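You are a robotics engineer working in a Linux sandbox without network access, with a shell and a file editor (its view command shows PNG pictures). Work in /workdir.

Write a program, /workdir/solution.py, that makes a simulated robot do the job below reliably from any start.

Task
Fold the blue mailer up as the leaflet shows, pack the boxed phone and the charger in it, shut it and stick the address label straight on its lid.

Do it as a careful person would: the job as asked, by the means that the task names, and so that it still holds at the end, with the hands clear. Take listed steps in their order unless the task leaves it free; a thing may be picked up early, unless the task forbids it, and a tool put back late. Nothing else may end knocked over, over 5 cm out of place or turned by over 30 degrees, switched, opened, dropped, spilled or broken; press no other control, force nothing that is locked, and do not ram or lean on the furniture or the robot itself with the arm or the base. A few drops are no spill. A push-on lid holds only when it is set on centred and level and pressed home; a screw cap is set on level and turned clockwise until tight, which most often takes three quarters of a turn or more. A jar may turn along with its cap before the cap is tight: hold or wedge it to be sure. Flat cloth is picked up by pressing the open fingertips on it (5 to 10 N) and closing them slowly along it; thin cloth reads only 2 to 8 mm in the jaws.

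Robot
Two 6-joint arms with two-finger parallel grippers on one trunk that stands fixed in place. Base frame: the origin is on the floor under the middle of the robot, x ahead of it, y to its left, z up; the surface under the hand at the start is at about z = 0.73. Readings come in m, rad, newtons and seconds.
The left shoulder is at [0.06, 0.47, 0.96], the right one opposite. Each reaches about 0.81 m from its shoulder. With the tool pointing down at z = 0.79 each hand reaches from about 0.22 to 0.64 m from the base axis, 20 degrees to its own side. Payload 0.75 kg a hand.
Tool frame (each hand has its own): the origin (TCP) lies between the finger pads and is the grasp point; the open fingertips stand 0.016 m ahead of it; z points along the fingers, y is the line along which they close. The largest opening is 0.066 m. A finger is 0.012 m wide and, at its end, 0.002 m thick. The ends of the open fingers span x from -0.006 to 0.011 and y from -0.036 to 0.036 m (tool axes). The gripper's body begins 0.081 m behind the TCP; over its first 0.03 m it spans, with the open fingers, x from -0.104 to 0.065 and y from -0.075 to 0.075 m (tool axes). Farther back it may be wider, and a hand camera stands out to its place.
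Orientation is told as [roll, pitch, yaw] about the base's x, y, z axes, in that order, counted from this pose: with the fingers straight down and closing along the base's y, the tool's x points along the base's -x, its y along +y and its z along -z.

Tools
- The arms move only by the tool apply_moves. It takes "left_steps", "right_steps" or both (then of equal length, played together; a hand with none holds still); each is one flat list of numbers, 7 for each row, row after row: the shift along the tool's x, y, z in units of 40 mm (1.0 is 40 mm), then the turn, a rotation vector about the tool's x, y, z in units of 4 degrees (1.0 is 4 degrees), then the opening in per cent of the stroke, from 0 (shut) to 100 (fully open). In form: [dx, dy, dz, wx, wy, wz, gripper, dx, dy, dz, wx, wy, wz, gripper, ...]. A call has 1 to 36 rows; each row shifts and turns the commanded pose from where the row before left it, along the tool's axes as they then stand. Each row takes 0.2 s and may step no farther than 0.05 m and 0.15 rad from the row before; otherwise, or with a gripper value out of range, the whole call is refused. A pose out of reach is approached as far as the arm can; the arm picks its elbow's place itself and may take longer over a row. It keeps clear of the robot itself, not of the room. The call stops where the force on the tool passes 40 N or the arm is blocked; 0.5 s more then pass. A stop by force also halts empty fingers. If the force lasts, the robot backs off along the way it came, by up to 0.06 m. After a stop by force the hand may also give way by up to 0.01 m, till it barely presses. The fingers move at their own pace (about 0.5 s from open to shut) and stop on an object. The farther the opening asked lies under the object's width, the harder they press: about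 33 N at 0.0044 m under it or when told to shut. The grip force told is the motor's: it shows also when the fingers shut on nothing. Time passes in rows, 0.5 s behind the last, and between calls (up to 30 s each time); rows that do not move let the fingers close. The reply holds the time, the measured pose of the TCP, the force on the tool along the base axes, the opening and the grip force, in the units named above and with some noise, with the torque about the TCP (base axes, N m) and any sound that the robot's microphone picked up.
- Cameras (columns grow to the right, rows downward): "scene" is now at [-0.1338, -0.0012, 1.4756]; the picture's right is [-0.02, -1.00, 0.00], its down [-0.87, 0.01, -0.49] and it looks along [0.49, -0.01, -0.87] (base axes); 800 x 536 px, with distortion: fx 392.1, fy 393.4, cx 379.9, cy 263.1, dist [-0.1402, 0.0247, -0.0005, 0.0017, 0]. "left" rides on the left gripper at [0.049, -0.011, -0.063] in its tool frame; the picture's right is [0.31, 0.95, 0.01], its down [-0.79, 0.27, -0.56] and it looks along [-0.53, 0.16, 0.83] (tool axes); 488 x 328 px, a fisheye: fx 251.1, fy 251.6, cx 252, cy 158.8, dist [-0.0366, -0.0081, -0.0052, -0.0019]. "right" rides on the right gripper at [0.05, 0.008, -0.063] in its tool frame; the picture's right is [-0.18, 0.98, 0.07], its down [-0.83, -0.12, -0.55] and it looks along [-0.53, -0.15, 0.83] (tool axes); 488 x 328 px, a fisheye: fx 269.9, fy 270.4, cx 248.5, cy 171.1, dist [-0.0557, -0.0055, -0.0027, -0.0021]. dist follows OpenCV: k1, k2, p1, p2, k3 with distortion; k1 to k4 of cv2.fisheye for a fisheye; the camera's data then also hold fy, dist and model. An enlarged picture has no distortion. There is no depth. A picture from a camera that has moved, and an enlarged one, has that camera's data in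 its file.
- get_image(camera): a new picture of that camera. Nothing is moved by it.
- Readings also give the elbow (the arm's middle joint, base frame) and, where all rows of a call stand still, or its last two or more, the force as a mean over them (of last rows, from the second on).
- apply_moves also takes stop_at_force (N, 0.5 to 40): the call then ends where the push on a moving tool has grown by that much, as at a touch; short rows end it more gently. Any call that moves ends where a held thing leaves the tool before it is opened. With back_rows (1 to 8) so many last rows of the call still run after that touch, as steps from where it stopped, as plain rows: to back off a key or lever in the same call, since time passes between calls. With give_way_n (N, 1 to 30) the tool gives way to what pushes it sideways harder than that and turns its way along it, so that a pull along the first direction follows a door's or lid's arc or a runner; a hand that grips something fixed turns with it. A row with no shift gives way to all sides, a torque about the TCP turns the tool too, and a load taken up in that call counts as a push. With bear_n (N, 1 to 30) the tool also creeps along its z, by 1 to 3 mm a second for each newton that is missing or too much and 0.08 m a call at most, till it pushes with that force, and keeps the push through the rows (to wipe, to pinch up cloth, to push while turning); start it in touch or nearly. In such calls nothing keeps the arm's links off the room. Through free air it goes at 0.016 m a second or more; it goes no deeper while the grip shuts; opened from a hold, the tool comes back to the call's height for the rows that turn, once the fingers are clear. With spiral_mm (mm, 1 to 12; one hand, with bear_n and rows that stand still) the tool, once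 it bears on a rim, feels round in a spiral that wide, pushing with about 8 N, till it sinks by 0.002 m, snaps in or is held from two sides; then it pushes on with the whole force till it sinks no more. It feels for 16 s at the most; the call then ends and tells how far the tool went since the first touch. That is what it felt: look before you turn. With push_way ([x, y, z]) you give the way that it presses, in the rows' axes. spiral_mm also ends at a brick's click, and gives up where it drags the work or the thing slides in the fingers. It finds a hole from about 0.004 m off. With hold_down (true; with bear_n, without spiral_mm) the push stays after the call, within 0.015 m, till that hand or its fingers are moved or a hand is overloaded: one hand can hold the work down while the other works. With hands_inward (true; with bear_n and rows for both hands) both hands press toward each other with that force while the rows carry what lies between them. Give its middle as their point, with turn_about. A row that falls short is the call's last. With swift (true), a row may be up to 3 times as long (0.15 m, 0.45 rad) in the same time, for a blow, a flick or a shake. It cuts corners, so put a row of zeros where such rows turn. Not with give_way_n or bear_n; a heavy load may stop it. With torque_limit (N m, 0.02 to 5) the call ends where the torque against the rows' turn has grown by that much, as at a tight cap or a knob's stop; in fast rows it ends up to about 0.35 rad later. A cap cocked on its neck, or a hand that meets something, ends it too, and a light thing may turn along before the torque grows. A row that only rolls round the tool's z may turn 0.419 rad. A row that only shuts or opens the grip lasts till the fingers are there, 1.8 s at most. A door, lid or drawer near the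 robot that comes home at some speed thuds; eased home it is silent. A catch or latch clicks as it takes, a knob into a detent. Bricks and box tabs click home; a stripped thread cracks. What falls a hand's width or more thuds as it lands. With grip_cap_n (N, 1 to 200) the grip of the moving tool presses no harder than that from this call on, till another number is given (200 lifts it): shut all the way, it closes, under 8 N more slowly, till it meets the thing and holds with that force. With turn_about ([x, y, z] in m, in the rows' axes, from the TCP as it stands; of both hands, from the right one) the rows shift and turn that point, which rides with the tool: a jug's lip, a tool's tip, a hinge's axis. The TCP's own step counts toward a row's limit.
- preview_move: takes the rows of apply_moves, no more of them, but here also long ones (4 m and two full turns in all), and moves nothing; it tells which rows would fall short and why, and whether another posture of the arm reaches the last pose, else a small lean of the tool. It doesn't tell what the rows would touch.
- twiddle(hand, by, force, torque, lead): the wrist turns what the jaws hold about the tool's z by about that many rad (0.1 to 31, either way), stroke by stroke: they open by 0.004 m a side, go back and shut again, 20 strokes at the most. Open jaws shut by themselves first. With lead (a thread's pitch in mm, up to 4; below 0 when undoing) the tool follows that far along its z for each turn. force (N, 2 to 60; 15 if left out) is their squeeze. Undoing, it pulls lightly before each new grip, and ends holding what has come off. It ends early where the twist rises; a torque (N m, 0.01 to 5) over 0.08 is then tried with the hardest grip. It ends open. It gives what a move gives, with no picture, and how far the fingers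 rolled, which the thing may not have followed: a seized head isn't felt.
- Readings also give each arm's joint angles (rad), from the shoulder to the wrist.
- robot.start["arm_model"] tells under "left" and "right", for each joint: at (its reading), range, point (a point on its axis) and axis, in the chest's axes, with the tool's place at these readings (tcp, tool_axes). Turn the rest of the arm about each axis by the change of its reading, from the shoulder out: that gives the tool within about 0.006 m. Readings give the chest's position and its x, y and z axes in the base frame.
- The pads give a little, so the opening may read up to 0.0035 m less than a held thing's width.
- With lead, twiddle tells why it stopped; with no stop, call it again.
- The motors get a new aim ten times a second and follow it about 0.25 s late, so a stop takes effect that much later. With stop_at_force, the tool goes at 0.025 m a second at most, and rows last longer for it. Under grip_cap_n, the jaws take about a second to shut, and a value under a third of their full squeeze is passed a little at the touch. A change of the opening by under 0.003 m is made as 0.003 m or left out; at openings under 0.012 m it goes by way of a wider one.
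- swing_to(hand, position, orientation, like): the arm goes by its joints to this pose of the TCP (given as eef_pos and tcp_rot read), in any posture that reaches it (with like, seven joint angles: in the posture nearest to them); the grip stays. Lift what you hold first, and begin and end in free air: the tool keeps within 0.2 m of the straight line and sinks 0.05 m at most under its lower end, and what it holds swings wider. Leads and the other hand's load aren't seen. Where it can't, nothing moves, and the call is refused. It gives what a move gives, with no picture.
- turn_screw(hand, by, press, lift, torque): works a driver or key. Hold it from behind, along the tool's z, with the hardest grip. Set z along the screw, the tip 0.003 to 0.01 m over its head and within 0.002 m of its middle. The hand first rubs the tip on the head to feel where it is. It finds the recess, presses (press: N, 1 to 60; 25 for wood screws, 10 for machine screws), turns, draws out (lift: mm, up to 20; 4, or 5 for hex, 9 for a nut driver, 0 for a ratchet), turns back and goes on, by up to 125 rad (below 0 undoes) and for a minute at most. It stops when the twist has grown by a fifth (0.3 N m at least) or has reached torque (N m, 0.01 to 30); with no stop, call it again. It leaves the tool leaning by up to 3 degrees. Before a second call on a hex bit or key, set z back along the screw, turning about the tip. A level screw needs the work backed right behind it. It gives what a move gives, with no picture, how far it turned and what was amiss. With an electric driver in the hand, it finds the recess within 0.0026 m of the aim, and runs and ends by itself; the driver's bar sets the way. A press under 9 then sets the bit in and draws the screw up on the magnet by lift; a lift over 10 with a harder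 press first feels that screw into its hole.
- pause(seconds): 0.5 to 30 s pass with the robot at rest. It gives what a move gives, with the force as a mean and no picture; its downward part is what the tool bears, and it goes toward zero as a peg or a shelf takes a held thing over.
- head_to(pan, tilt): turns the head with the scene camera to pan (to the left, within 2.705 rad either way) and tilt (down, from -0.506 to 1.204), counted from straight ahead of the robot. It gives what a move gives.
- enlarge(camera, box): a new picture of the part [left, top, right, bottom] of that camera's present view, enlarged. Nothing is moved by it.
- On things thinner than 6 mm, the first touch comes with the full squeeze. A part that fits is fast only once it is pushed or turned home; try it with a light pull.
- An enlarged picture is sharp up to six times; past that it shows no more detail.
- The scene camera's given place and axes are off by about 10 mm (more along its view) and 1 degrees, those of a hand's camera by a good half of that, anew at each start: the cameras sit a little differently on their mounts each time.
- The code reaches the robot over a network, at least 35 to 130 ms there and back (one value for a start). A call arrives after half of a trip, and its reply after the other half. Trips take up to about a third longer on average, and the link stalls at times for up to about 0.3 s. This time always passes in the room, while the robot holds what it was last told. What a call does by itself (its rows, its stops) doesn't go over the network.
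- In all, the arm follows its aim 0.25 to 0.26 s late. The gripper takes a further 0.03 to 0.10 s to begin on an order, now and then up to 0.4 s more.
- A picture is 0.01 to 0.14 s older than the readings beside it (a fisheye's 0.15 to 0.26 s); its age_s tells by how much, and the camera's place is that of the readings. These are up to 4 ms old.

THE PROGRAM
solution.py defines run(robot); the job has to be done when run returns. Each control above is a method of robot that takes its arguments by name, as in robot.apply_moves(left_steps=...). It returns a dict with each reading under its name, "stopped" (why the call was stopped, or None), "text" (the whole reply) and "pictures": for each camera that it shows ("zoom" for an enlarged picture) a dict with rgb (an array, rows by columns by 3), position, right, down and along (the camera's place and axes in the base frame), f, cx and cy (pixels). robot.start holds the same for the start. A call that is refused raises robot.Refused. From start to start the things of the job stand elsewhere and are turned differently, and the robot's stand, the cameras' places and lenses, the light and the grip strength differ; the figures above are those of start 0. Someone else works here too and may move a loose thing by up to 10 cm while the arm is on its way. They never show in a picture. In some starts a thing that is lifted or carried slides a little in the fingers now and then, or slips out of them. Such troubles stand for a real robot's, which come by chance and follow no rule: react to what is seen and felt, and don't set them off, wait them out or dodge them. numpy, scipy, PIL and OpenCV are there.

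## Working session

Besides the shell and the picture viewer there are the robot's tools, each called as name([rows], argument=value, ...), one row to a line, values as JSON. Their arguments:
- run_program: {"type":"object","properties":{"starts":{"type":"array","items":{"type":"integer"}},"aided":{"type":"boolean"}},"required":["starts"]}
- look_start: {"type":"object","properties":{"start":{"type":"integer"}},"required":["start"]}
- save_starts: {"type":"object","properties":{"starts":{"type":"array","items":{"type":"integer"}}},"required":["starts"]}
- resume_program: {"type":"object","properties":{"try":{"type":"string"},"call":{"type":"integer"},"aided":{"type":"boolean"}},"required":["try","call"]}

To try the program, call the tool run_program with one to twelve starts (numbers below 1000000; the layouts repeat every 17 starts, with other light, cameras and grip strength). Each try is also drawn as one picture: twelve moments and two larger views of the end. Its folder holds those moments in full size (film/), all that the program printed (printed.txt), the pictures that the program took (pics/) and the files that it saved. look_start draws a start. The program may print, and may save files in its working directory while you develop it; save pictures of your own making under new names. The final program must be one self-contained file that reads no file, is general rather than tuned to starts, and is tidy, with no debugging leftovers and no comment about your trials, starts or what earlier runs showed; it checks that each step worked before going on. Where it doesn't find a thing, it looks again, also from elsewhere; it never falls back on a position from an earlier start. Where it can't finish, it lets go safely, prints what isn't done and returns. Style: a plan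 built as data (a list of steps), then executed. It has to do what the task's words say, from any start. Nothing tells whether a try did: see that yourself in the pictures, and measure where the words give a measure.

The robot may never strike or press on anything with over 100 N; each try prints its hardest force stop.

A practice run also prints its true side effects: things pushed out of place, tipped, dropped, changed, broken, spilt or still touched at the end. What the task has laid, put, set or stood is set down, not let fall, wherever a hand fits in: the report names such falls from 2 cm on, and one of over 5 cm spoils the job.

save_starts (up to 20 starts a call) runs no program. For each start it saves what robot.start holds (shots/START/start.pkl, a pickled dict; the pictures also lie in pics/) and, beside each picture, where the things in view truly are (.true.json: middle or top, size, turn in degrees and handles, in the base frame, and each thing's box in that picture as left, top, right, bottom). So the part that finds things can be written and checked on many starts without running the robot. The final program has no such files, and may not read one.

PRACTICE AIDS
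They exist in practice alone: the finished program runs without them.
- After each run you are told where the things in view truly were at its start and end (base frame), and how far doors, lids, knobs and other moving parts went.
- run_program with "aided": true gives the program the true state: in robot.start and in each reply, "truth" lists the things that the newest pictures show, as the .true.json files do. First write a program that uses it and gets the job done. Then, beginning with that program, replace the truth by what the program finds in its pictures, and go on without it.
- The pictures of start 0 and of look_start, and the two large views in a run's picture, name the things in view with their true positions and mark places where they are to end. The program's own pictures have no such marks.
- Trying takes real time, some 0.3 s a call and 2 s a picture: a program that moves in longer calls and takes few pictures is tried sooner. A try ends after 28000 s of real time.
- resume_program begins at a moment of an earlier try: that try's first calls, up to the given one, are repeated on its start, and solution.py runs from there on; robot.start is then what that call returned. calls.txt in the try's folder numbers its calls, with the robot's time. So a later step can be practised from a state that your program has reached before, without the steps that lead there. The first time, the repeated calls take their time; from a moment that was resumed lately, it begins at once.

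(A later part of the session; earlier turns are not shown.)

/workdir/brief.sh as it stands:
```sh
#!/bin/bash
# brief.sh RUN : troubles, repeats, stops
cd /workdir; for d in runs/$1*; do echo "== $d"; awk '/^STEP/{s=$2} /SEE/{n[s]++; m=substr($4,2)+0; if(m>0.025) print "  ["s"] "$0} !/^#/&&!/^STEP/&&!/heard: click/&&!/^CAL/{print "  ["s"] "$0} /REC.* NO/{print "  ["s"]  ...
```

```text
truly, at the end (base frame, m): blue mailer middle [0.379, -0.007, 0.721], turned -93.0 degrees; boxed phone middle [0.378, -0.009, 0.731], turned 87.0 degrees; charger middle [0.378, -0.005, 0.749], turned -93.0 degrees; address label middle [0.373, -0.025, 0.78], turned -91.0 degrees; blue mailer left wall top middle [0.384, 0.083, 0.78], turned to 93.8 degrees (shut 90.0, open 0.0); blue mailer right wall top middle [0.374, -0.097, 0.781], turned to 89.8 degrees (shut 90.0, open 0.0); blue mailer left outer wall middle [0.384, 0.086, 0.751], turned to 89.5 degrees (shut 90.0, open 0.0); blue mailer right outer wall middle [0.374, -0.1, 0.751], turned to 89.5 degrees (shut 90.0, open 0.0); blue mailer left front ear middle [0.355, 0.085, 0.75], turned to 89.4 degrees (shut 90.0, open 0.0); blue mailer right front ear middle [0.345, -0.095, 0.75], turned to 89.4 degrees (shut 90.0, open 0.0); blue mailer left inner wall middle [0.384, 0.079, 0.751], turned to 85.5 degrees (shut 90.0, open 0.0); blue mailer left lid wing middle [0.385, 0.075, 0.757], turned to 90.7 degrees (shut 90.0, open 0.0); blue mailer right inner wall middle [0.374, -0.093, 0.752], turned to 89.5 degrees (shut 90.0, open 0.0); blue mailer right lid wing middle [0.376, -0.089, 0.757], turned to 90.3 degrees (shut 90.0, open 0.0); blue mailer right back ear middle [0.402, -0.099, 0.749], turned to 89.5 degrees (shut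 90.0, open 0.0); blue mailer lid middle [0.379, -0.007, 0.778], turned to 91.5 degrees (shut 90.0, open 0.0)
truly, parts that move: blue mailer left inner wall turns from 90 (shut) to 0 (open) degrees: -0 at the start, -0 to 110.7 on the way, 85.5 at the end; blue mailer left wall top turns from 90 (shut) to 0 (open) degrees: -0 at the start, -0 to 99.3 on the way, 93.8 at the end; blue mailer left back ear turns from 90 (shut) to 0 (open) degrees: 0 at the start, -5.4 to 170.8 on the way, 89.5 at the end; blue mailer left outer wall turns from 90 (shut) to 0 (open) degrees: -0 at the start, -0 to 90.5 on the way, 89.5 at the end; blue mailer left lid wing turns from 90 (shut) to 0 (open) degrees: 0 at the start, -16.4 to 156.8 on the way, 90.7 at the end; blue mailer left front ear turns from 90 (shut) to 0 (open) degrees: -0 at the start, -21.1 to 168.3 on the way, 89.4 at the end; blue mailer right back ear turns from 90 (shut) to 0 (open) degrees: 0 at the start, -1.2 to 162.2 on the way, 89.5 at the end; blue mailer right inner wall turns from 90 (shut) to 0 (open) degrees: -0 at the start, -0 to 110.5 on the way, 89.5 at the end

start 20: the program ran to its end; ended at 1230 s after 447 calls; force stops 0; side effects: none; picture: runs/076_start20/film.png
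truly, at the start (base frame, m): blue mailer middle [0.335, 0.025, 0.737], turned -100.0 degrees; boxed phone middle [0.576, 0.292, 0.744], turned 131.0 degrees; blue mailer inside top [0.339, 0.024, 0.738], turned -100.0 degrees; charger middle [0.388, 0.339, 0.744], turned 124.0 degrees; address label middle [0.278, -0.305, 0.811], turned -94.0 degrees; blue mailer left inner wall middle [0.368, 0.21, 0.737], turned to -0.0 degrees (shut 90.0, open 0.0); blue mailer left wall top middle [0.362, 0.178, 0.737], turned to -0.0 degrees (shut 90.0, open 0.0); blue mailer left outer wall middle [0.356, 0.146, 0.737], turned to -0.0 degrees (shut 90.0, open 0.0); blue mailer right outer wall middle [0.313, -0.096, 0.737], turned to -0.0 degrees (shut 90.0, open 0.0); blue mailer right front ear middle [0.237, -0.072, 0.737], turned to -0.0 degrees (shut 90.0, open 0.0); blue mailer right wall top middle [0.307, -0.129, 0.737], turned to -0.0 degrees (shut 90.0, open 0.0); blue mailer left front ear middle [0.276, 0.15, 0.737], turned to -0.0 degrees (shut 90.0, open 0.0); blue mailer left back ear middle [0.433, 0.122, 0.737], turned to 0.0 degrees (shut 90.0, open 0.0); blue mailer front wall middle [0.255, 0.039, 0.737], turned to 0.0 degrees (shut 90.0, open 0.0); blue mailer right inner wall middle [0.302, -0.16, 0.737], turned to -0.0 degrees (shut 90.0, open 0.0); blue mailer right back ear middle [0.393, -0.1, 0.737], turned to 0.0 degrees (shut 90.0, open 0.0)
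truly, at the end (base frame, m): blue mailer middle [0.366, 0.043, 0.737], turned -93.0 degrees; charger middle [0.362, 0.048, 0.764], turned 88.0 degrees; address label middle [0.365, 0.021, 0.795], turned -91.0 degrees; blue mailer left wall top middle [0.37, 0.133, 0.796], turned to 94.0 degrees (shut 90.0, open 0.0); blue mailer right wall top middle [0.362, -0.047, 0.796], turned to 92.7 degrees (shut 90.0, open 0.0); label feeder middle [0.323, -0.309, 0.773], turned -94.0 degrees; blue mailer left outer wall middle [0.37, 0.136, 0.767], turned to 89.6 degrees (shut 90.0, open 0.0); blue mailer left front ear middle [0.34, 0.134, 0.765], turned to 89.7 degrees (shut 90.0, open 0.0); blue mailer right outer wall middle [0.361, -0.051, 0.767], turned to 89.5 degrees (shut 90.0, open 0.0); blue mailer left inner wall middle [0.37, 0.129, 0.767], turned to 85.3 degrees (shut 90.0, open 0.0); blue mailer left lid wing middle [0.371, 0.124, 0.772], turned to 92.0 degrees (shut 90.0, open 0.0); blue mailer right front ear middle [0.332, -0.046, 0.765], turned to 89.5 degrees (shut 90.0, open 0.0); blue mailer right lid wing middle [0.363, -0.04, 0.772], turned to 89.0 degrees (shut 90.0, open 0.0); blue mailer right inner wall middle [0.362, -0.044, 0.767], turned to 86.6 degrees (shut 90.0, open 0.0); blue mailer lid middle [0.366, 0.043, 0.793], turned to 91.5 degrees (shut 90.0, open 0.0); blue mailer front wall middle [0.314, 0.045, 0.766], turned to 89.3 degrees (shut 90.0, open 0.0)
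truly, parts that move: blue mailer left inner wall turns from 90 (shut) to 0 (open) degrees: -0 at the start, -0 to 110.8 on the way, 85.3 at the end; blue mailer left wall top turns from 90 (shut) to 0 (open) degrees: -0 at the start, -0 to 99.3 on the way, 94 at the end; blue mailer left outer wall turns from 90 (shut) to 0 (open) degrees: -0 at the start, -0.1 to 90.5 on the way, 89.6 at the end; blue mailer right outer wall turns from 90 (shut) to 0 (open) degrees: -0 at the start, -0 to 90.5 on the way, 89.5 at the end; blue mailer right front ear turns from 90 (shut) to 0 (open) degrees: -0 at the start, -25.4 to 169.5 on the way, 89.5 at the end; blue mailer right wall top turns from 90 (shut) to 0 (open) degrees: -0 at the start, -0 to 98.7 on the way, 92.7 at the end; blue mailer left front ear turns from 90 (shut) to 0 (open) degrees: -0 at the start, -25.4 to 165.5 on the way, 89.7 at the end; blue mailer left back ear turns from 90 (shut) to 0 (open) degrees: 0 at the start, -7 to 167.1 on the way, 89.8 at the end

start 21: the program ran to its end; ended at 1272 s after 456 calls; force stops 0; side effects: none; picture: runs/076_start21/film.png
truly, at the start (base frame, m): blue mailer middle [0.355, -0.042, 0.727], turned -88.0 degrees; boxed phone middle [0.532, 0.398, 0.734], turned 56.0 degrees; blue mailer inside top [0.359, -0.042, 0.728], turned -88.0 degrees; charger middle [0.443, 0.217, 0.734], turned -104.0 degrees; address label middle [0.49, -0.326, 0.801], turned -93.0 degrees; blue mailer left inner wall middle [0.348, 0.146, 0.727], turned to -0.0 degrees (shut 90.0, open 0.0); blue mailer left wall top middle [0.349, 0.114, 0.727], turned to -0.0 degrees (shut 90.0, open 0.0); blue mailer left back ear middle [0.43, 0.073, 0.727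], turned to 0.0 degrees (shut 90.0, open 0.0); blue mailer right outer wall middle [0.36, -0.165, 0.727], turned to -0.0 degrees (shut 90.0, open 0.0); blue mailer right front ear middle [0.28, -0.158, 0.727], turned to -0.0 degrees (shut 90.0, open 0.0); blue mailer front wall middle [0.275, -0.045, 0.727], turned to 0.0 degrees (shut 90.0, open 0.0); blue mailer left lid wing middle [0.512, 0.067, 0.727], turned to 0.0 degrees (shut 90.0, open 0.0); blue mailer right wall top middle [0.361, -0.198, 0.727], turned to -0.0 degrees (shut 90.0, open 0.0); blue mailer left outer wall middle [0.351, 0.081, 0.727], turned to -0.0 degrees (shut 90.0, open 0.0); blue mailer right back ear middle [0.439, -0.151, 0.727], turned to 0.0 degrees (shut 90.0, open 0.0); blue mailer back wall middle [0.436, -0.039, 0.727], turned to -0.0 degrees (shut 90.0, open 0.0)
truly, at the end (base frame, m): blue mailer middle [0.444, 0.052, 0.727], turned -104.0 degrees; boxed phone middle [0.434, 0.053, 0.737], turned -103.0 degrees; blue mailer inside top [0.448, 0.051, 0.728], turned -104.0 degrees; charger middle [0.427, 0.043, 0.754], turned -103.0 degrees; address label middle [0.49, -0.326, 0.801], turned -93.0 degrees; blue mailer right wall top middle [0.422, -0.036, 0.786], turned to 92.4 degrees (shut 90.0, open 0.0); blue mailer right lid wing middle [0.422, -0.025, 0.798], turned to 95.2 degrees (shut 90.0, open 0.0); blue mailer left lid wing middle [0.46, 0.131, 0.798], turned to 91.9 degrees (shut 90.0, open 0.0); blue mailer left wall top middle [0.465, 0.139, 0.786], turned to 88.6 degrees (shut 90.0, open 0.0); blue mailer right outer wall middle [0.422, -0.039, 0.757], turned to 89.5 degrees (shut 90.0, open 0.0); blue mailer right front ear middle [0.395, -0.029, 0.755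], turned to 89.5 degrees (shut 90.0, open 0.0); blue mailer right inner wall middle [0.423, -0.032, 0.757], turned to 86.9 degrees (shut 90.0, open 0.0); blue mailer left outer wall middle [0.466, 0.143, 0.757], turned to 89.5 degrees (shut 90.0, open 0.0); blue mailer left inner wall middle [0.464, 0.136, 0.758], turned to 90.7 degrees (shut 90.0, open 0.0); blue mailer tuck flap middle [0.393, 0.064, 0.829], turned to 70.2 degrees (shut 90.0, open 0.0); blue mailer lid middle [0.453, 0.05, 0.815], turned to 53.4 degrees (shut 90.0, open 0.0)
truly, parts that move: blue mailer left inner wall turns from 90 (shut) to 0 (open) degrees: -0 at the start, -0 to 110.7 on the way, 90.7 at the end; blue mailer left wall top turns from 90 (shut) to 0 (open) degrees: -0 at the start, -0 to 99.3 on the way, 88.6 at the end; blue mailer left back ear turns from 90 (shut) to 0 (open) degrees: 0 at the start, -6.7 to 162.4 on the way, 89.5 at the end; blue mailer right outer wall turns from 90 (shut) to 0 (open) degrees: -0 at the start, -0 to 90.4 on the way, 89.5 at the end; blue mailer right front ear turns from 90 (shut) to 0 (open) degrees: -0 at the start, -16.7 to 161.7 on the way, 89.5 at the end; blue mailer front wall turns from 90 (shut) to 0 (open) degrees: 0 at the start, 0 to 142.3 on the way, 90.7 at the end; blue mailer left lid wing turns from 90 (shut) to 0 (open) degrees: 0 at the start, -16.5 to 158.6 on the way, 91.9 at the end; blue mailer right wall top turns from 90 (shut) to 0 (open) degrees: -0 at the start, -0 to 94.5 on the way, 92.4 at the end

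start 22: the program ran to its end; ended at 1078 s after 426 calls; force stops 0; side effects: none; picture: runs/076_start22/film.png
truly, at the start (base frame, m): blue mailer middle [0.294, 0.073, 0.732], turned -123.0 degrees; boxed phone middle [0.418, 0.439, 0.739], turned -101.0 degrees; blue mailer inside top [0.297, 0.071, 0.734], turned -123.0 degrees; charger middle [0.267, 0.32, 0.739], turned 128.0 degrees; address label middle [0.428, -0.215, 0.806], turned -114.0 degrees; blue mailer back wall middle [0.362, 0.029, 0.732], turned to -0.0 degrees (shut 90.0, open 0.0); blue mailer lid middle [0.429, -0.014, 0.732], turned to -0.0 degrees (shut 90.0, open 0.0); blue mailer right back ear middle [0.3, -0.065, 0.732], turned to 0.0 degrees (shut 90.0, open 0.0); blue mailer left back ear middle [0.421, 0.125, 0.732], turned to 0.0 degrees (shut 90.0, open 0.0); blue mailer right lid wing middle [0.373, -0.101, 0.732], turned to 0.0 degrees (shut 90.0, open 0.0); blue mailer right outer wall middle [0.227, -0.031, 0.732], turned to -0.0 degrees (shut 90.0, open 0.0); blue mailer left lid wing middle [0.485, 0.073, 0.732], turned to 0.0 degrees (shut 90.0, open 0.0); blue mailer left outer wall middle [0.36, 0.176, 0.732], turned to -0.0 degrees (shut 90.0, open 0.0); blue mailer front wall middle [0.226, 0.116, 0.732], turned to 0.0 degrees (shut 90.0, open 0.0); blue mailer right wall top middle [0.21, -0.059, 0.732], turned to -0.0 degrees (shut 90.0, open 0.0); blue mailer tuck flap middle [0.493, -0.054, 0.732], turned to -0.0 degrees (shut 90.0, open 0.0)
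truly, at the end (base frame, m): blue mailer middle [0.318, -0.013, 0.732], turned -99.0 degrees; boxed phone middle [0.318, -0.012, 0.742], turned -99.0 degrees; blue mailer inside top [0.322, -0.014, 0.734], turned -99.0 degrees; charger middle [0.203, 0.313, 0.739], turned 130.0 degrees; address label middle [0.428, -0.215, 0.806], turned -114.0 degrees; blue mailer left wall top middle [0.333, 0.076, 0.791], turned to 90.7 degrees (shut 90.0, open 0.0); blue mailer right wall top middle [0.304, -0.102, 0.791], turned to 86.2 degrees (shut 90.0, open 0.0); blue mailer right lid wing middle [0.381, -0.128, 0.833], turned to 8.1 degrees (shut 90.0, open 0.0); blue mailer left lid wing middle [0.416, 0.075, 0.832], turned to 2.3 degrees (shut 90.0, open 0.0); blue mailer left outer wall middle [0.333, 0.079, 0.762], turned to 89.5 degrees (shut 90.0, open 0.0); blue mailer right outer wall middle [0.303, -0.106, 0.762], turned to 89.5 degrees (shut 90.0, open 0.0); blue mailer left front ear middle [0.304, 0.08, 0.761], turned to 89.4 degrees (shut 90.0, open 0.0); blue mailer right front ear middle [0.275, -0.098, 0.761], turned to 89.4 degrees (shut 90.0, open 0.0); blue mailer left inner wall middle [0.332, 0.072, 0.762], turned to 88.6 degrees (shut 90.0, open 0.0); blue mailer right inner wall middle [0.304, -0.099, 0.763], turned to 93.1 degrees (shut 90.0, open 0.0); blue mailer left back ear middle [0.362, 0.071, 0.761], turned to 89.4 degrees (shut 90.0, open 0.0)
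truly, parts that move: blue mailer back wall turns from 90 (shut) to 0 (open) degrees: -0 at the start, -0 to 139.1 on the way, 89 at the end; blue mailer lid turns from 90 (shut) to 0 (open) degrees: -0 at the start, -72.1 to 14.3 on the way, -35.7 at the end; blue mailer right back ear turns from 90 (shut) to 0 (open) degrees: 0 at the start, -1.2 to 163.5 on the way, 89.4 at the end; blue mailer left back ear turns from 90 (shut) to 0 (open) degrees: 0 at the start, -6.7 to 168.6 on the way, 89.4 at the end; blue mailer right lid wing turns from 90 (shut) to 0 (open) degrees: 0 at the start, 0 to 24.9 on the way, 8.1 at the end; blue mailer right outer wall turns from 90 (shut) to 0 (open) degrees: -0 at the start, -0.1 to 90.4 on the way, 89.5 at the end; blue mailer left lid wing turns from 90 (shut) to 0 (open) degrees: 0 at the start, -17.3 to 39.4 on the way, 2.3 at the end; blue mailer left outer wall turns from 90 (shut) to 0 (open) degrees: -0 at the start, -0.1 to 90.5 on the way, 89.5 at the end

start 26: the program ran to its end; ended at 1284 s after 463 calls; force stops 1, the hardest at 52 N; side effects: none; picture: runs/076_start26/film.png
truly, at the start (base frame, m): blue mailer middle [0.308, 0.054, 0.722], turned -89.0 degrees; boxed phone middle [0.594, 0.256, 0.729], turned 140.0 degrees; blue mailer inside top [0.312, 0.054, 0.723], turned -89.0 degrees; charger middle [0.467, 0.295, 0.729], turned -113.0 degrees; address label middle [0.512, -0.209, 0.796], turned -77.0 degrees; blue mailer left back ear middle [0.385, 0.168, 0.722], turned to 0.0 degrees (shut 90.0, open 0.0); blue mailer left inner wall middle [0.304, 0.241, 0.722], turned to -0.0 degrees (shut 90.0, open 0.0); blue mailer left wall top middle [0.305, 0.209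, 0.722], turned to -0.0 degrees (shut 90.0, open 0.0); blue mailer left lid wing middle [0.467, 0.161, 0.722], turned to 0.0 degrees (shut 90.0, open 0.0); blue mailer left outer wall middle [0.306, 0.177, 0.722], turned to -0.0 degrees (shut 90.0, open 0.0); blue mailer right outer wall middle [0.311, -0.069, 0.722], turned to -0.0 degrees (shut 90.0, open 0.0); blue mailer right back ear middle [0.39, -0.057, 0.722], turned to 0.0 degrees (shut 90.0, open 0.0); blue mailer right wall top middle [0.312, -0.102, 0.722], turned to -0.0 degrees (shut 90.0, open 0.0); blue mailer right inner wall middle [0.313, -0.134, 0.722], turned to -0.0 degrees (shut 90.0, open 0.0); blue mailer back wall middle [0.39, 0.055, 0.722], turned to -0.0 degrees (shut 90.0, open 0.0); blue mailer right front ear middle [0.231, -0.061, 0.722], turned to -0.0 degrees (shut 90.0, open 0.0)
truly, at the end (base frame, m): blue mailer middle [0.366, -0.027, 0.722], turned -94.0 degrees; charger middle [0.366, -0.021, 0.749], turned -94.0 degrees; address label middle [0.363, -0.045, 0.78], turned -94.0 degrees; blue mailer left wall top middle [0.373, 0.063, 0.781], turned to 84.7 degrees (shut 90.0, open 0.0); blue mailer right wall top middle [0.359, -0.117, 0.781], turned to 91.9 degrees (shut 90.0, open 0.0); blue mailer left outer wall middle [0.373, 0.066, 0.752], turned to 89.5 degrees (shut 90.0, open 0.0); blue mailer right outer wall middle [0.359, -0.12, 0.752], turned to 89.5 degrees (shut 90.0, open 0.0); blue mailer left front ear middle [0.343, 0.065, 0.75], turned to 89.4 degrees (shut 90.0, open 0.0); blue mailer right front ear middle [0.33, -0.115, 0.75], turned to 89.4 degrees (shut 90.0, open 0.0); blue mailer left inner wall middle [0.372, 0.059, 0.753], turned to 94.6 degrees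 (shut 90.0, open 0.0); blue mailer left lid wing middle [0.373, 0.054, 0.757], turned to 90.8 degrees (shut 90.0, open 0.0); blue mailer right inner wall middle [0.36, -0.113, 0.752], turned to 87.4 degrees (shut 90.0, open 0.0); blue mailer right lid wing middle [0.361, -0.108, 0.757], turned to 92.6 degrees (shut 90.0, open 0.0); blue mailer lid middle [0.366, -0.027, 0.778], turned to 91.5 degrees (shut 90.0, open 0.0); blue mailer front wall middle [0.314, -0.023, 0.751], turned to 89.3 degrees (shut 90.0, open 0.0); blue mailer tuck flap middle [0.317, -0.023, 0.75], turned to 88.1 degrees (shut 90.0, open 0.0)
truly, parts that move: blue mailer left back ear turns from 90 (shut) to 0 (open) degrees: 0 at the start, -8.4 to 172 on the way, 89.5 at the end; blue mailer left inner wall turns from 90 (shut) to 0 (open) degrees: -0 at the start, -0 to 110.8 on the way, 94.6 at the end; blue mailer left wall top turns from 90 (shut) to 0 (open) degrees: -0 at the start, -0 to 99.2 on the way, 84.7 at the end; blue mailer left lid wing turns from 90 (shut) to 0 (open) degrees: 0 at the start, -16.3 to 157.1 on the way, 90.8 at the end; blue mailer left outer wall turns from 90 (shut) to 0 (open) degrees: -0 at the start, -0.1 to 90.5 on the way, 89.5 at the end; blue mailer right outer wall turns from 90 (shut) to 0 (open) degrees: -0 at the start, -0 to 90.3 on the way, 89.5 at the end; blue mailer right back ear turns from 90 (shut) to 0 (open) degrees: 0 at the start, -1.3 to 168.3 on the way, 89.5 at the end; blue mailer right wall top turns from 90 (shut) to 0 (open) degrees: -0 at the start, -0 to 96.4 on the way, 91.9 at the end

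start 29: the program ran to its end; ended at 1254 s after 448 calls; force stops 0; side effects: none; picture: runs/076_start29/film.png
truly, at the start (base frame, m): blue mailer middle [0.347, -0.018, 0.736], turned -93.0 degrees; boxed phone middle [0.42, 0.395, 0.743], turned 99.0 degrees; blue mailer inside top [0.351, -0.018, 0.738], turned -93.0 degrees; charger middle [0.282, 0.345, 0.743], turned -142.0 degrees; address label middle [0.474, -0.288, 0.81], turned -95.0 degrees; blue mailer front wall middle [0.267, -0.014, 0.736], turned to 0.0 degrees (shut 90.0, open 0.0); blue mailer right front ear middle [0.263, -0.127, 0.736], turned to -0.0 degrees (shut 90.0, open 0.0); blue mailer right outer wall middle [0.342, -0.141, 0.736], turned to -0.0 degrees (shut 90.0, open 0.0); blue mailer left front ear middle [0.273, 0.098, 0.736], turned to -0.0 degrees (shut 90.0, open 0.0); blue mailer right wall top middle [0.34, -0.174, 0.736], turned to -0.0 degrees (shut 90.0, open 0.0); blue mailer back wall middle [0.428, -0.022, 0.736], turned to -0.0 degrees (shut 90.0, open 0.0); blue mailer left outer wall middle [0.353, 0.105, 0.736], turned to -0.0 degrees (shut 90.0, open 0.0); blue mailer right back ear middle [0.422, -0.134, 0.736], turned to 0.0 degrees (shut 90.0, open 0.0); blue mailer right inner wall middle [0.339, -0.206, 0.736], turned to -0.0 degrees (shut 90.0, open 0.0); blue mailer left inner wall middle [0.356, 0.17, 0.736], turned to -0.0 degrees (shut 90.0, open 0.0); blue mailer left wall top middle [0.354, 0.138, 0.736], turned to -0.0 degrees (shut 90.0, open 0.0)
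truly, at the end (base frame, m): blue mailer middle [0.374, 0.096, 0.736], turned -93.0 degrees; charger middle [0.371, 0.092, 0.763], turned 88.0 degrees; address label middle [0.37, 0.078, 0.794], turned -91.0 degrees; blue mailer left wall top middle [0.379, 0.186, 0.795], turned to 88.8 degrees (shut 90.0, open 0.0); blue mailer right wall top middle [0.37, 0.006, 0.795], turned to 89.7 degrees (shut 90.0, open 0.0); blue mailer left outer wall middle [0.379, 0.189, 0.766], turned to 89.5 degrees (shut 90.0, open 0.0); blue mailer right outer wall middle [0.37, 0.003, 0.766], turned to 89.5 degrees (shut 90.0, open 0.0); blue mailer left front ear middle [0.349, 0.187, 0.764], turned to 89.4 degrees (shut 90.0, open 0.0); blue mailer right front ear middle [0.34, 0.008, 0.764], turned to 89.7 degrees (shut 90.0, open 0.0); blue mailer left inner wall middle [0.378, 0.182, 0.767], turned to 90.5 degrees (shut 90.0, open 0.0); blue mailer left lid wing middle [0.379, 0.178, 0.771], turned to 89.8 degrees (shut 90.0, open 0.0); blue mailer right inner wall middle [0.37, 0.01, 0.766], turned to 89.6 degrees (shut 90.0, open 0.0); blue mailer right lid wing middle [0.371, 0.015, 0.771], turned to 91.7 degrees (shut 90.0, open 0.0); blue mailer lid middle [0.375, 0.096, 0.793], turned to 91.5 degrees (shut 90.0, open 0.0); blue mailer front wall middle [0.322, 0.099, 0.765], turned to 89.3 degrees (shut 90.0, open 0.0); blue mailer tuck flap middle [0.325, 0.098, 0.764], turned to 88.1 degrees (shut 90.0, open 0.0)
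truly, parts that move: blue mailer front wall turns from 90 (shut) to 0 (open) degrees: 0 at the start, 0 to 142.7 on the way, 89.3 at the end; blue mailer right front ear turns from 90 (shut) to 0 (open) degrees: -0 at the start, -17.9 to 168 on the way, 89.7 at the end; blue mailer right outer wall turns from 90 (shut) to 0 (open) degrees: -0 at the start, -0 to 90.4 on the way, 89.5 at the end; blue mailer left front ear turns from 90 (shut) to 0 (open) degrees: -0 at the start, -17.9 to 167.9 on the way, 89.4 at the end; blue mailer right wall top turns from 90 (shut) to 0 (open) degrees: -0 at the start, -0 to 94.5 on the way, 89.7 at the end; blue mailer back wall turns from 90 (shut) to 0 (open) degrees: -0 at the start, -0 to 138 on the way, 91.1 at the end; blue mailer left outer wall turns from 90 (shut) to 0 (open) degrees: -0 at the start, -0 to 90.4 on the way, 89.5 at the end; blue mailer right back ear turns from 90 (shut) to 0 (open) degrees: 0 at the start, -1.3 to 163.2 on the way, 89.8 at the end

start 31: the program ran to its end; ended at 1224 s after 433 calls; force stops 0; side effects: none; picture: runs/076_start31/film.png
truly, at the start (base frame, m): blue mailer middle [0.358, 0.063, 0.735], turned -126.0 degrees; boxed phone middle [0.635, 0.186, 0.742], turned -1.0 degrees; blue mailer inside top [0.361, 0.06, 0.737], turned -126.0 degrees; charger middle [0.524, 0.381, 0.742], turned 104.0 degrees; address label middle [0.478, -0.389, 0.809], turned -79.0 degrees; blue mailer left front ear middle [0.36, 0.201, 0.735], turned to -0.0 degrees (shut 90.0, open 0.0); blue mailer left outer wall middle [0.43, 0.162, 0.735], turned to -0.0 degrees (shut 90.0, open 0.0); blue mailer left wall top middle [0.45, 0.189, 0.735], turned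 to -0.0 degrees (shut 90.0, open 0.0); blue mailer left inner wall middle [0.469, 0.215, 0.735], turned to -0.0 degrees (shut 90.0, open 0.0); blue mailer front wall middle [0.293, 0.11, 0.735], turned to 0.0 degrees (shut 90.0, open 0.0); blue mailer right outer wall middle [0.285, -0.037, 0.735], turned to -0.0 degrees (shut 90.0, open 0.0); blue mailer right wall top middle [0.266, -0.063, 0.735], turned to -0.0 degrees (shut 90.0, open 0.0); blue mailer right inner wall middle [0.247, -0.089, 0.735], turned to -0.0 degrees (shut 90.0, open 0.0); blue mailer right back ear middle [0.356, -0.075, 0.735], turned to 0.0 degrees (shut 90.0, open 0.0); blue mailer right front ear middle [0.227, 0.019, 0.735], turned to -0.0 degrees (shut 90.0, open 0.0); blue mailer left back ear middle [0.488, 0.107, 0.735], turned to 0.0 degrees (shut 90.0, open 0.0)
truly, at the end (base frame, m): blue mailer middle [0.366, 0.01, 0.735], turned -94.0 degrees; charger middle [0.364, 0.009, 0.762], turned 85.0 degrees; address label middle [0.366, -0.008, 0.794], turned -91.0 degrees; blue mailer right wall top middle [0.36, -0.08, 0.794], turned to 89.8 degrees (shut 90.0, open 0.0); blue mailer left wall top middle [0.372, 0.1, 0.795], turned to 88.3 degrees (shut 90.0, open 0.0); blue mailer right outer wall middle [0.359, -0.083, 0.765], turned to 89.5 degrees (shut 90.0, open 0.0); blue mailer left outer wall middle [0.373, 0.104, 0.765], turned to 89.5 degrees (shut 90.0, open 0.0); blue mailer right front ear middle [0.33, -0.078, 0.764], turned to 89.4 degrees (shut 90.0, open 0.0); blue mailer right inner wall middle [0.36, -0.076, 0.766], turned to 89.5 degrees (shut 90.0, open 0.0); blue mailer left front ear middle [0.343, 0.102, 0.764], turned to 89.4 degrees (shut 90.0,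 open 0.0); blue mailer right lid wing middle [0.361, -0.071, 0.771], turned to 91.5 degrees (shut 90.0, open 0.0); blue mailer left inner wall middle [0.372, 0.096, 0.766], turned to 91.0 degrees (shut 90.0, open 0.0); blue mailer left lid wing middle [0.373, 0.092, 0.771], turned to 89.1 degrees (shut 90.0, open 0.0); blue mailer lid middle [0.366, 0.01, 0.792], turned to 91.5 degrees (shut 90.0, open 0.0); blue mailer front wall middle [0.314, 0.014, 0.765], turned to 89.3 degrees (shut 90.0, open 0.0); blue mailer tuck flap middle [0.317, 0.014, 0.764], turned to 88.1 degrees (shut 90.0, open 0.0)
truly, parts that move: blue mailer left front ear turns from 90 (shut) to 0 (open) degrees: -0 at the start, -20.5 to 171.6 on the way, 89.4 at the end; blue mailer left outer wall turns from 90 (shut) to 0 (open) degrees: -0 at the start, -0 to 90.4 on the way, 89.5 at the end; blue mailer left wall top turns from 90 (shut) to 0 (open) degrees: -0 at the start, -0 to 99.4 on the way, 88.3 at the end; blue mailer left inner wall turns from 90 (shut) to 0 (open) degrees: -0 at the start, -0 to 110.6 on the way, 91 at the end; blue mailer front wall turns from 90 (shut) to 0 (open) degrees: 0 at the start, 0 to 143.6 on the way, 89.3 at the end; blue mailer right outer wall turns from 90 (shut) to 0 (open) degrees: -0 at the start, -0 to 90.5 on the way, 89.5 at the end; blue mailer right wall top turns from 90 (shut) to 0 (open) degrees: -0 at the start, -0 to 95.7 on the way, 89.8 at the end; blue mailer right inner wall turns from 90 (shut) to 0 (open) degrees: -0 at the start, -0 to 110.5 on the way, 89.5 at the end
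```

```bash
cd /workdir; ./brief.sh 076 170 | grep -v "File \|^  \[[0-9]*\]     \|Traceback"
```

```text
== runs/076_start0
  [18] <run_path>.Trouble: it didn't work in four tries
== runs/076_start10
  [23] END 24 call 463 t 1269
== runs/076_start13
  [23] END 24 call 447 t 1241
== runs/076_start2
  [10]    STOP 233 stopped in row 1 (left hand): the force on the tool passed its limit at 41 N (the readings are from after the stop); the commanded pose is now the meas
  [10] crease the right side wall: stopped in row 1 (left hand): the force on the tool passed its limit at 41 N (the readings are from after the stop)
  [23] END 24 call 454 t 1245
== runs/076_start20
  [23] END 24 call 447 t 1229
== runs/076_start21
  [21] <run_path>.Trouble: it didn't work in four tries
== runs/076_start22
  [] #55 REC charg left NO s-0.02 sh0.00 278 323 y-61.0 err(75 10 -11.0) | 
  [] #58 REC charg scene NO s0.55 sh0.20 546 521 y-36.6 err(343 208 13.4) | 
  [] #60 REC charg left NO s0.44 sh0.22 406 220 y31.8 err(203 -93 81.8) | 
  [] #62 REC charg left NO s0.44 sh0.23 467 408 y-25.4 err(264 95 24.6) | 
  [] #64 REC charg left NO s0.40 sh0.22 676 222 y29.2 err(473 -91 79.2) | 
  [] #66 REC charg left NO s0.41 sh0.22 679 71 y29.4 err(476 -242 79.4) | 
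  [] #68 REC charg left NO s0.44 sh0.20 535 369 y-4.5 err(332 56 45.5) | 
  []    TEXT 71 left hand out of reach, approached as far as the arm can: row 14 (row 14: the arm would meet the robot's body; short by 0.008 m and 0.017 rad)
  []    TEXT 73 left hand out of reach, approached as far as the arm can: row 1 (row 1: the arm would meet the robot's body; short by 0.02 m and 0.0 rad)
  [] #81 REC charg scene NO s0.54 sh0.10 449 382 y-46.2 err(246 69 3.8) | 
  [] #83 REC charg left NO s0.26 sh0.42 288 215 y-31.8 err(85 -98 18.2) | 
  [] #85 REC charg left NO s0.49 sh0.17 501 525 y22.5 err(298 212 72.5) | 
  [] #87 REC charg left NO s0.24 sh0.37 680 225 y-19.4 err(477 -88 30.6) | 
  [] #89 REC charg left NO s0.24 sh0.33 619 173 y81.0 err(416 -140 -49.0) | 
  [] #91 REC charg left NO s0.29 sh0.45 411 228 y-31.0 err(208 -85 19.0) | 
  [] #104 REC charg scene NO s0.56 sh0.20 546 521 y-36.3 err(343 208 13.7) | 
  [] #106 REC charg left NO s0.26 sh0.42 288 215 y-32.2 err(85 -98 17.8) | 
  [] #108 REC charg left NO s0.48 sh0.12 502 525 y22.7 err(299 212 72.7) | 
  [] #110 REC charg left NO s0.26 sh0.37 680 226 y-19.2 err(477 -87 30.8) | 
  [] #112 REC charg left NO s0.24 sh0.33 619 172 y81.2 err(416 -141 -48.8) | 
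  [] #114 REC charg left NO s0.29 sh0.50 411 228 y-30.6 err(208 -85 19.4) | 
  [17]    STOP 392 stopped in row 11 (left hand): the arm was blocked (arm near the robot's body); the commanded pose is now the measured one
  [17]    TEXT 392 left hand out of reach, approached as far as the arm can: row 11 (row 11: the arm would meet the robot's body; short by 0.016 m and 0.0 rad)
  [17] pack the charger: stopped in row 11 (left hand): the arm was blocked (arm near the robot's body)
  [17] #399 REC charg scene NO s0.20 sh0.65 303 -43 y81.3 err(100 -356 -48.7) | 
  [17]    STOP 401 stopped in row 11 (left hand): the arm was blocked (arm near the robot's body); the commanded pose is now the measured one
  [17]    TEXT 401 left hand out of reach, approached as far as the arm can: row 11 (row 11: the arm would meet the robot's body; short by 0.016 m and 0.0 rad)
  [17] pack the charger: stopped in row 11 (left hand): the arm was blocked (arm near the robot's body)
  [17] #408 REC charg scene NO s0.22 sh0.70 302 -47 y81.4 err(99 -360 -48.6) | 
  [17]    STOP 410 stopped in row 11 (left hand): the arm was blocked (arm near the robot's body); the commanded pose is now the measured one
  [17]    TEXT 410 left hand out of reach, approached as far as the arm can: row 11 (row 11: the arm would meet the robot's body; short by 0.018 m and 0.0 rad)
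  [17] pack the charger: stopped in row 11 (left hand): the arm was blocked (arm near the robot's body)
  [17] #417 REC charg scene NO s0.18 sh0.67 303 -43 y81.5 err(100 -356 -48.5) | 
  [17]    STOP 419 stopped in row 10 (left hand): the arm was blocked (arm near the robot's body); the commanded pose is now the measured one
  [17] pack the charger: stopped in row 10 (left hand): the arm was blocked (arm near the robot's body)
  [17] #426 REC charg scene NO s0.21 sh0.70 302 -47 y81.4 err(99 -360 -48.6) | 
  [17] <run_path>.Trouble: it didn't work in four tries
== runs/076_start26
  [11]    STOP 251 stopped in row 7 (right hand): the force on the tool passed its limit at 52 N (the readings are from after the stop); the commanded pose is now the mea
  [11] raise the right side wall: stopped in row 7 (right hand): the force on the tool passed its limit at 52 N (the readings are from after the stop)
  [11] #279 SEE t800 m0.031 box(379 3 y-16.5) err(-2 4 0.1) B88/86 L-40/-35 lfe95/87 lbe92/87 ro42 | 
  [23] END 24 call 463 t 1284
== runs/076_start29
  [23] END 24 call 448 t 1253
== runs/076_start31
  [23] END 24 call 433 t 1223
== runs/076_start7
  [23] END 24 call 450 t 1250
== runs/076_start8
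  [23] END 24 call 443 t 1206
```

```bash
cd /workdir && ls && wc -l src/*.py && cat brief.sh log.sh build.sh
```

```text
__pycache__
brief.sh
build.sh
cal2.py
dry.py
dryall.sh
ed
exp
fit1.py
fit2.py
fit3.py
fit4.py
fit5.py
fit6.py
fit7.py
fit8.py
geo0.py
geo1.py
last.sh
lib.py
log.sh
mkout.py
mont.py
old
opt.py
pics
runs
shots
show.sh
solution.py
src
start0
sub.py
t1.py
t2.py
t3.py
t4.py
t5.py
t6.py
tab.py
th1.py
top.py
tr.sh
tr1.py
tr2.py
tr3.py
vis.py
   206 src/a_base.py
   199 src/b_arms.py
    75 src/c_cam.py
   144 src/d_blank.py
    78 src/e_panels.py
   177 src/f_track.py
    95 src/g_things.py
   666 src/h_job.py
   177 src/i_look.py
   244 src/j_plan.py
  2061 total
#!/bin/bash
# brief.sh RUN : troubles, repeats, stops
cd /workdir; for d in runs/$1*; do echo "== $d"; awk '/^STEP/{s=$2} /SEE/{n[s]++; m=substr($4,2)+0; if(m>0.025) print "  ["s"] "$0} !/^#/&&!/^STEP/&&!/heard: click/&&!/^CAL/{print "  ["s"] "$0} /REC.* NO/{print "  ["s"] "$0}' $d/out.txt | cut -c1-${2:-190}; done
#!/bin/bash
# log.sh RUN from to : trace lines between calls
cd /workdir; awk -v a=$2 -v b=$3 '/^#/{n=substr($1,2)+0} n>=a&&n<=b' runs/$1/out.txt | grep -v "^#[0-9]* park |$" | cut -c1-${4:-170}
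#!/bin/bash
cd /workdir; cat src/*.py exp/dev.py "$@" > solution.py; python3 -m py_compile solution.py
```

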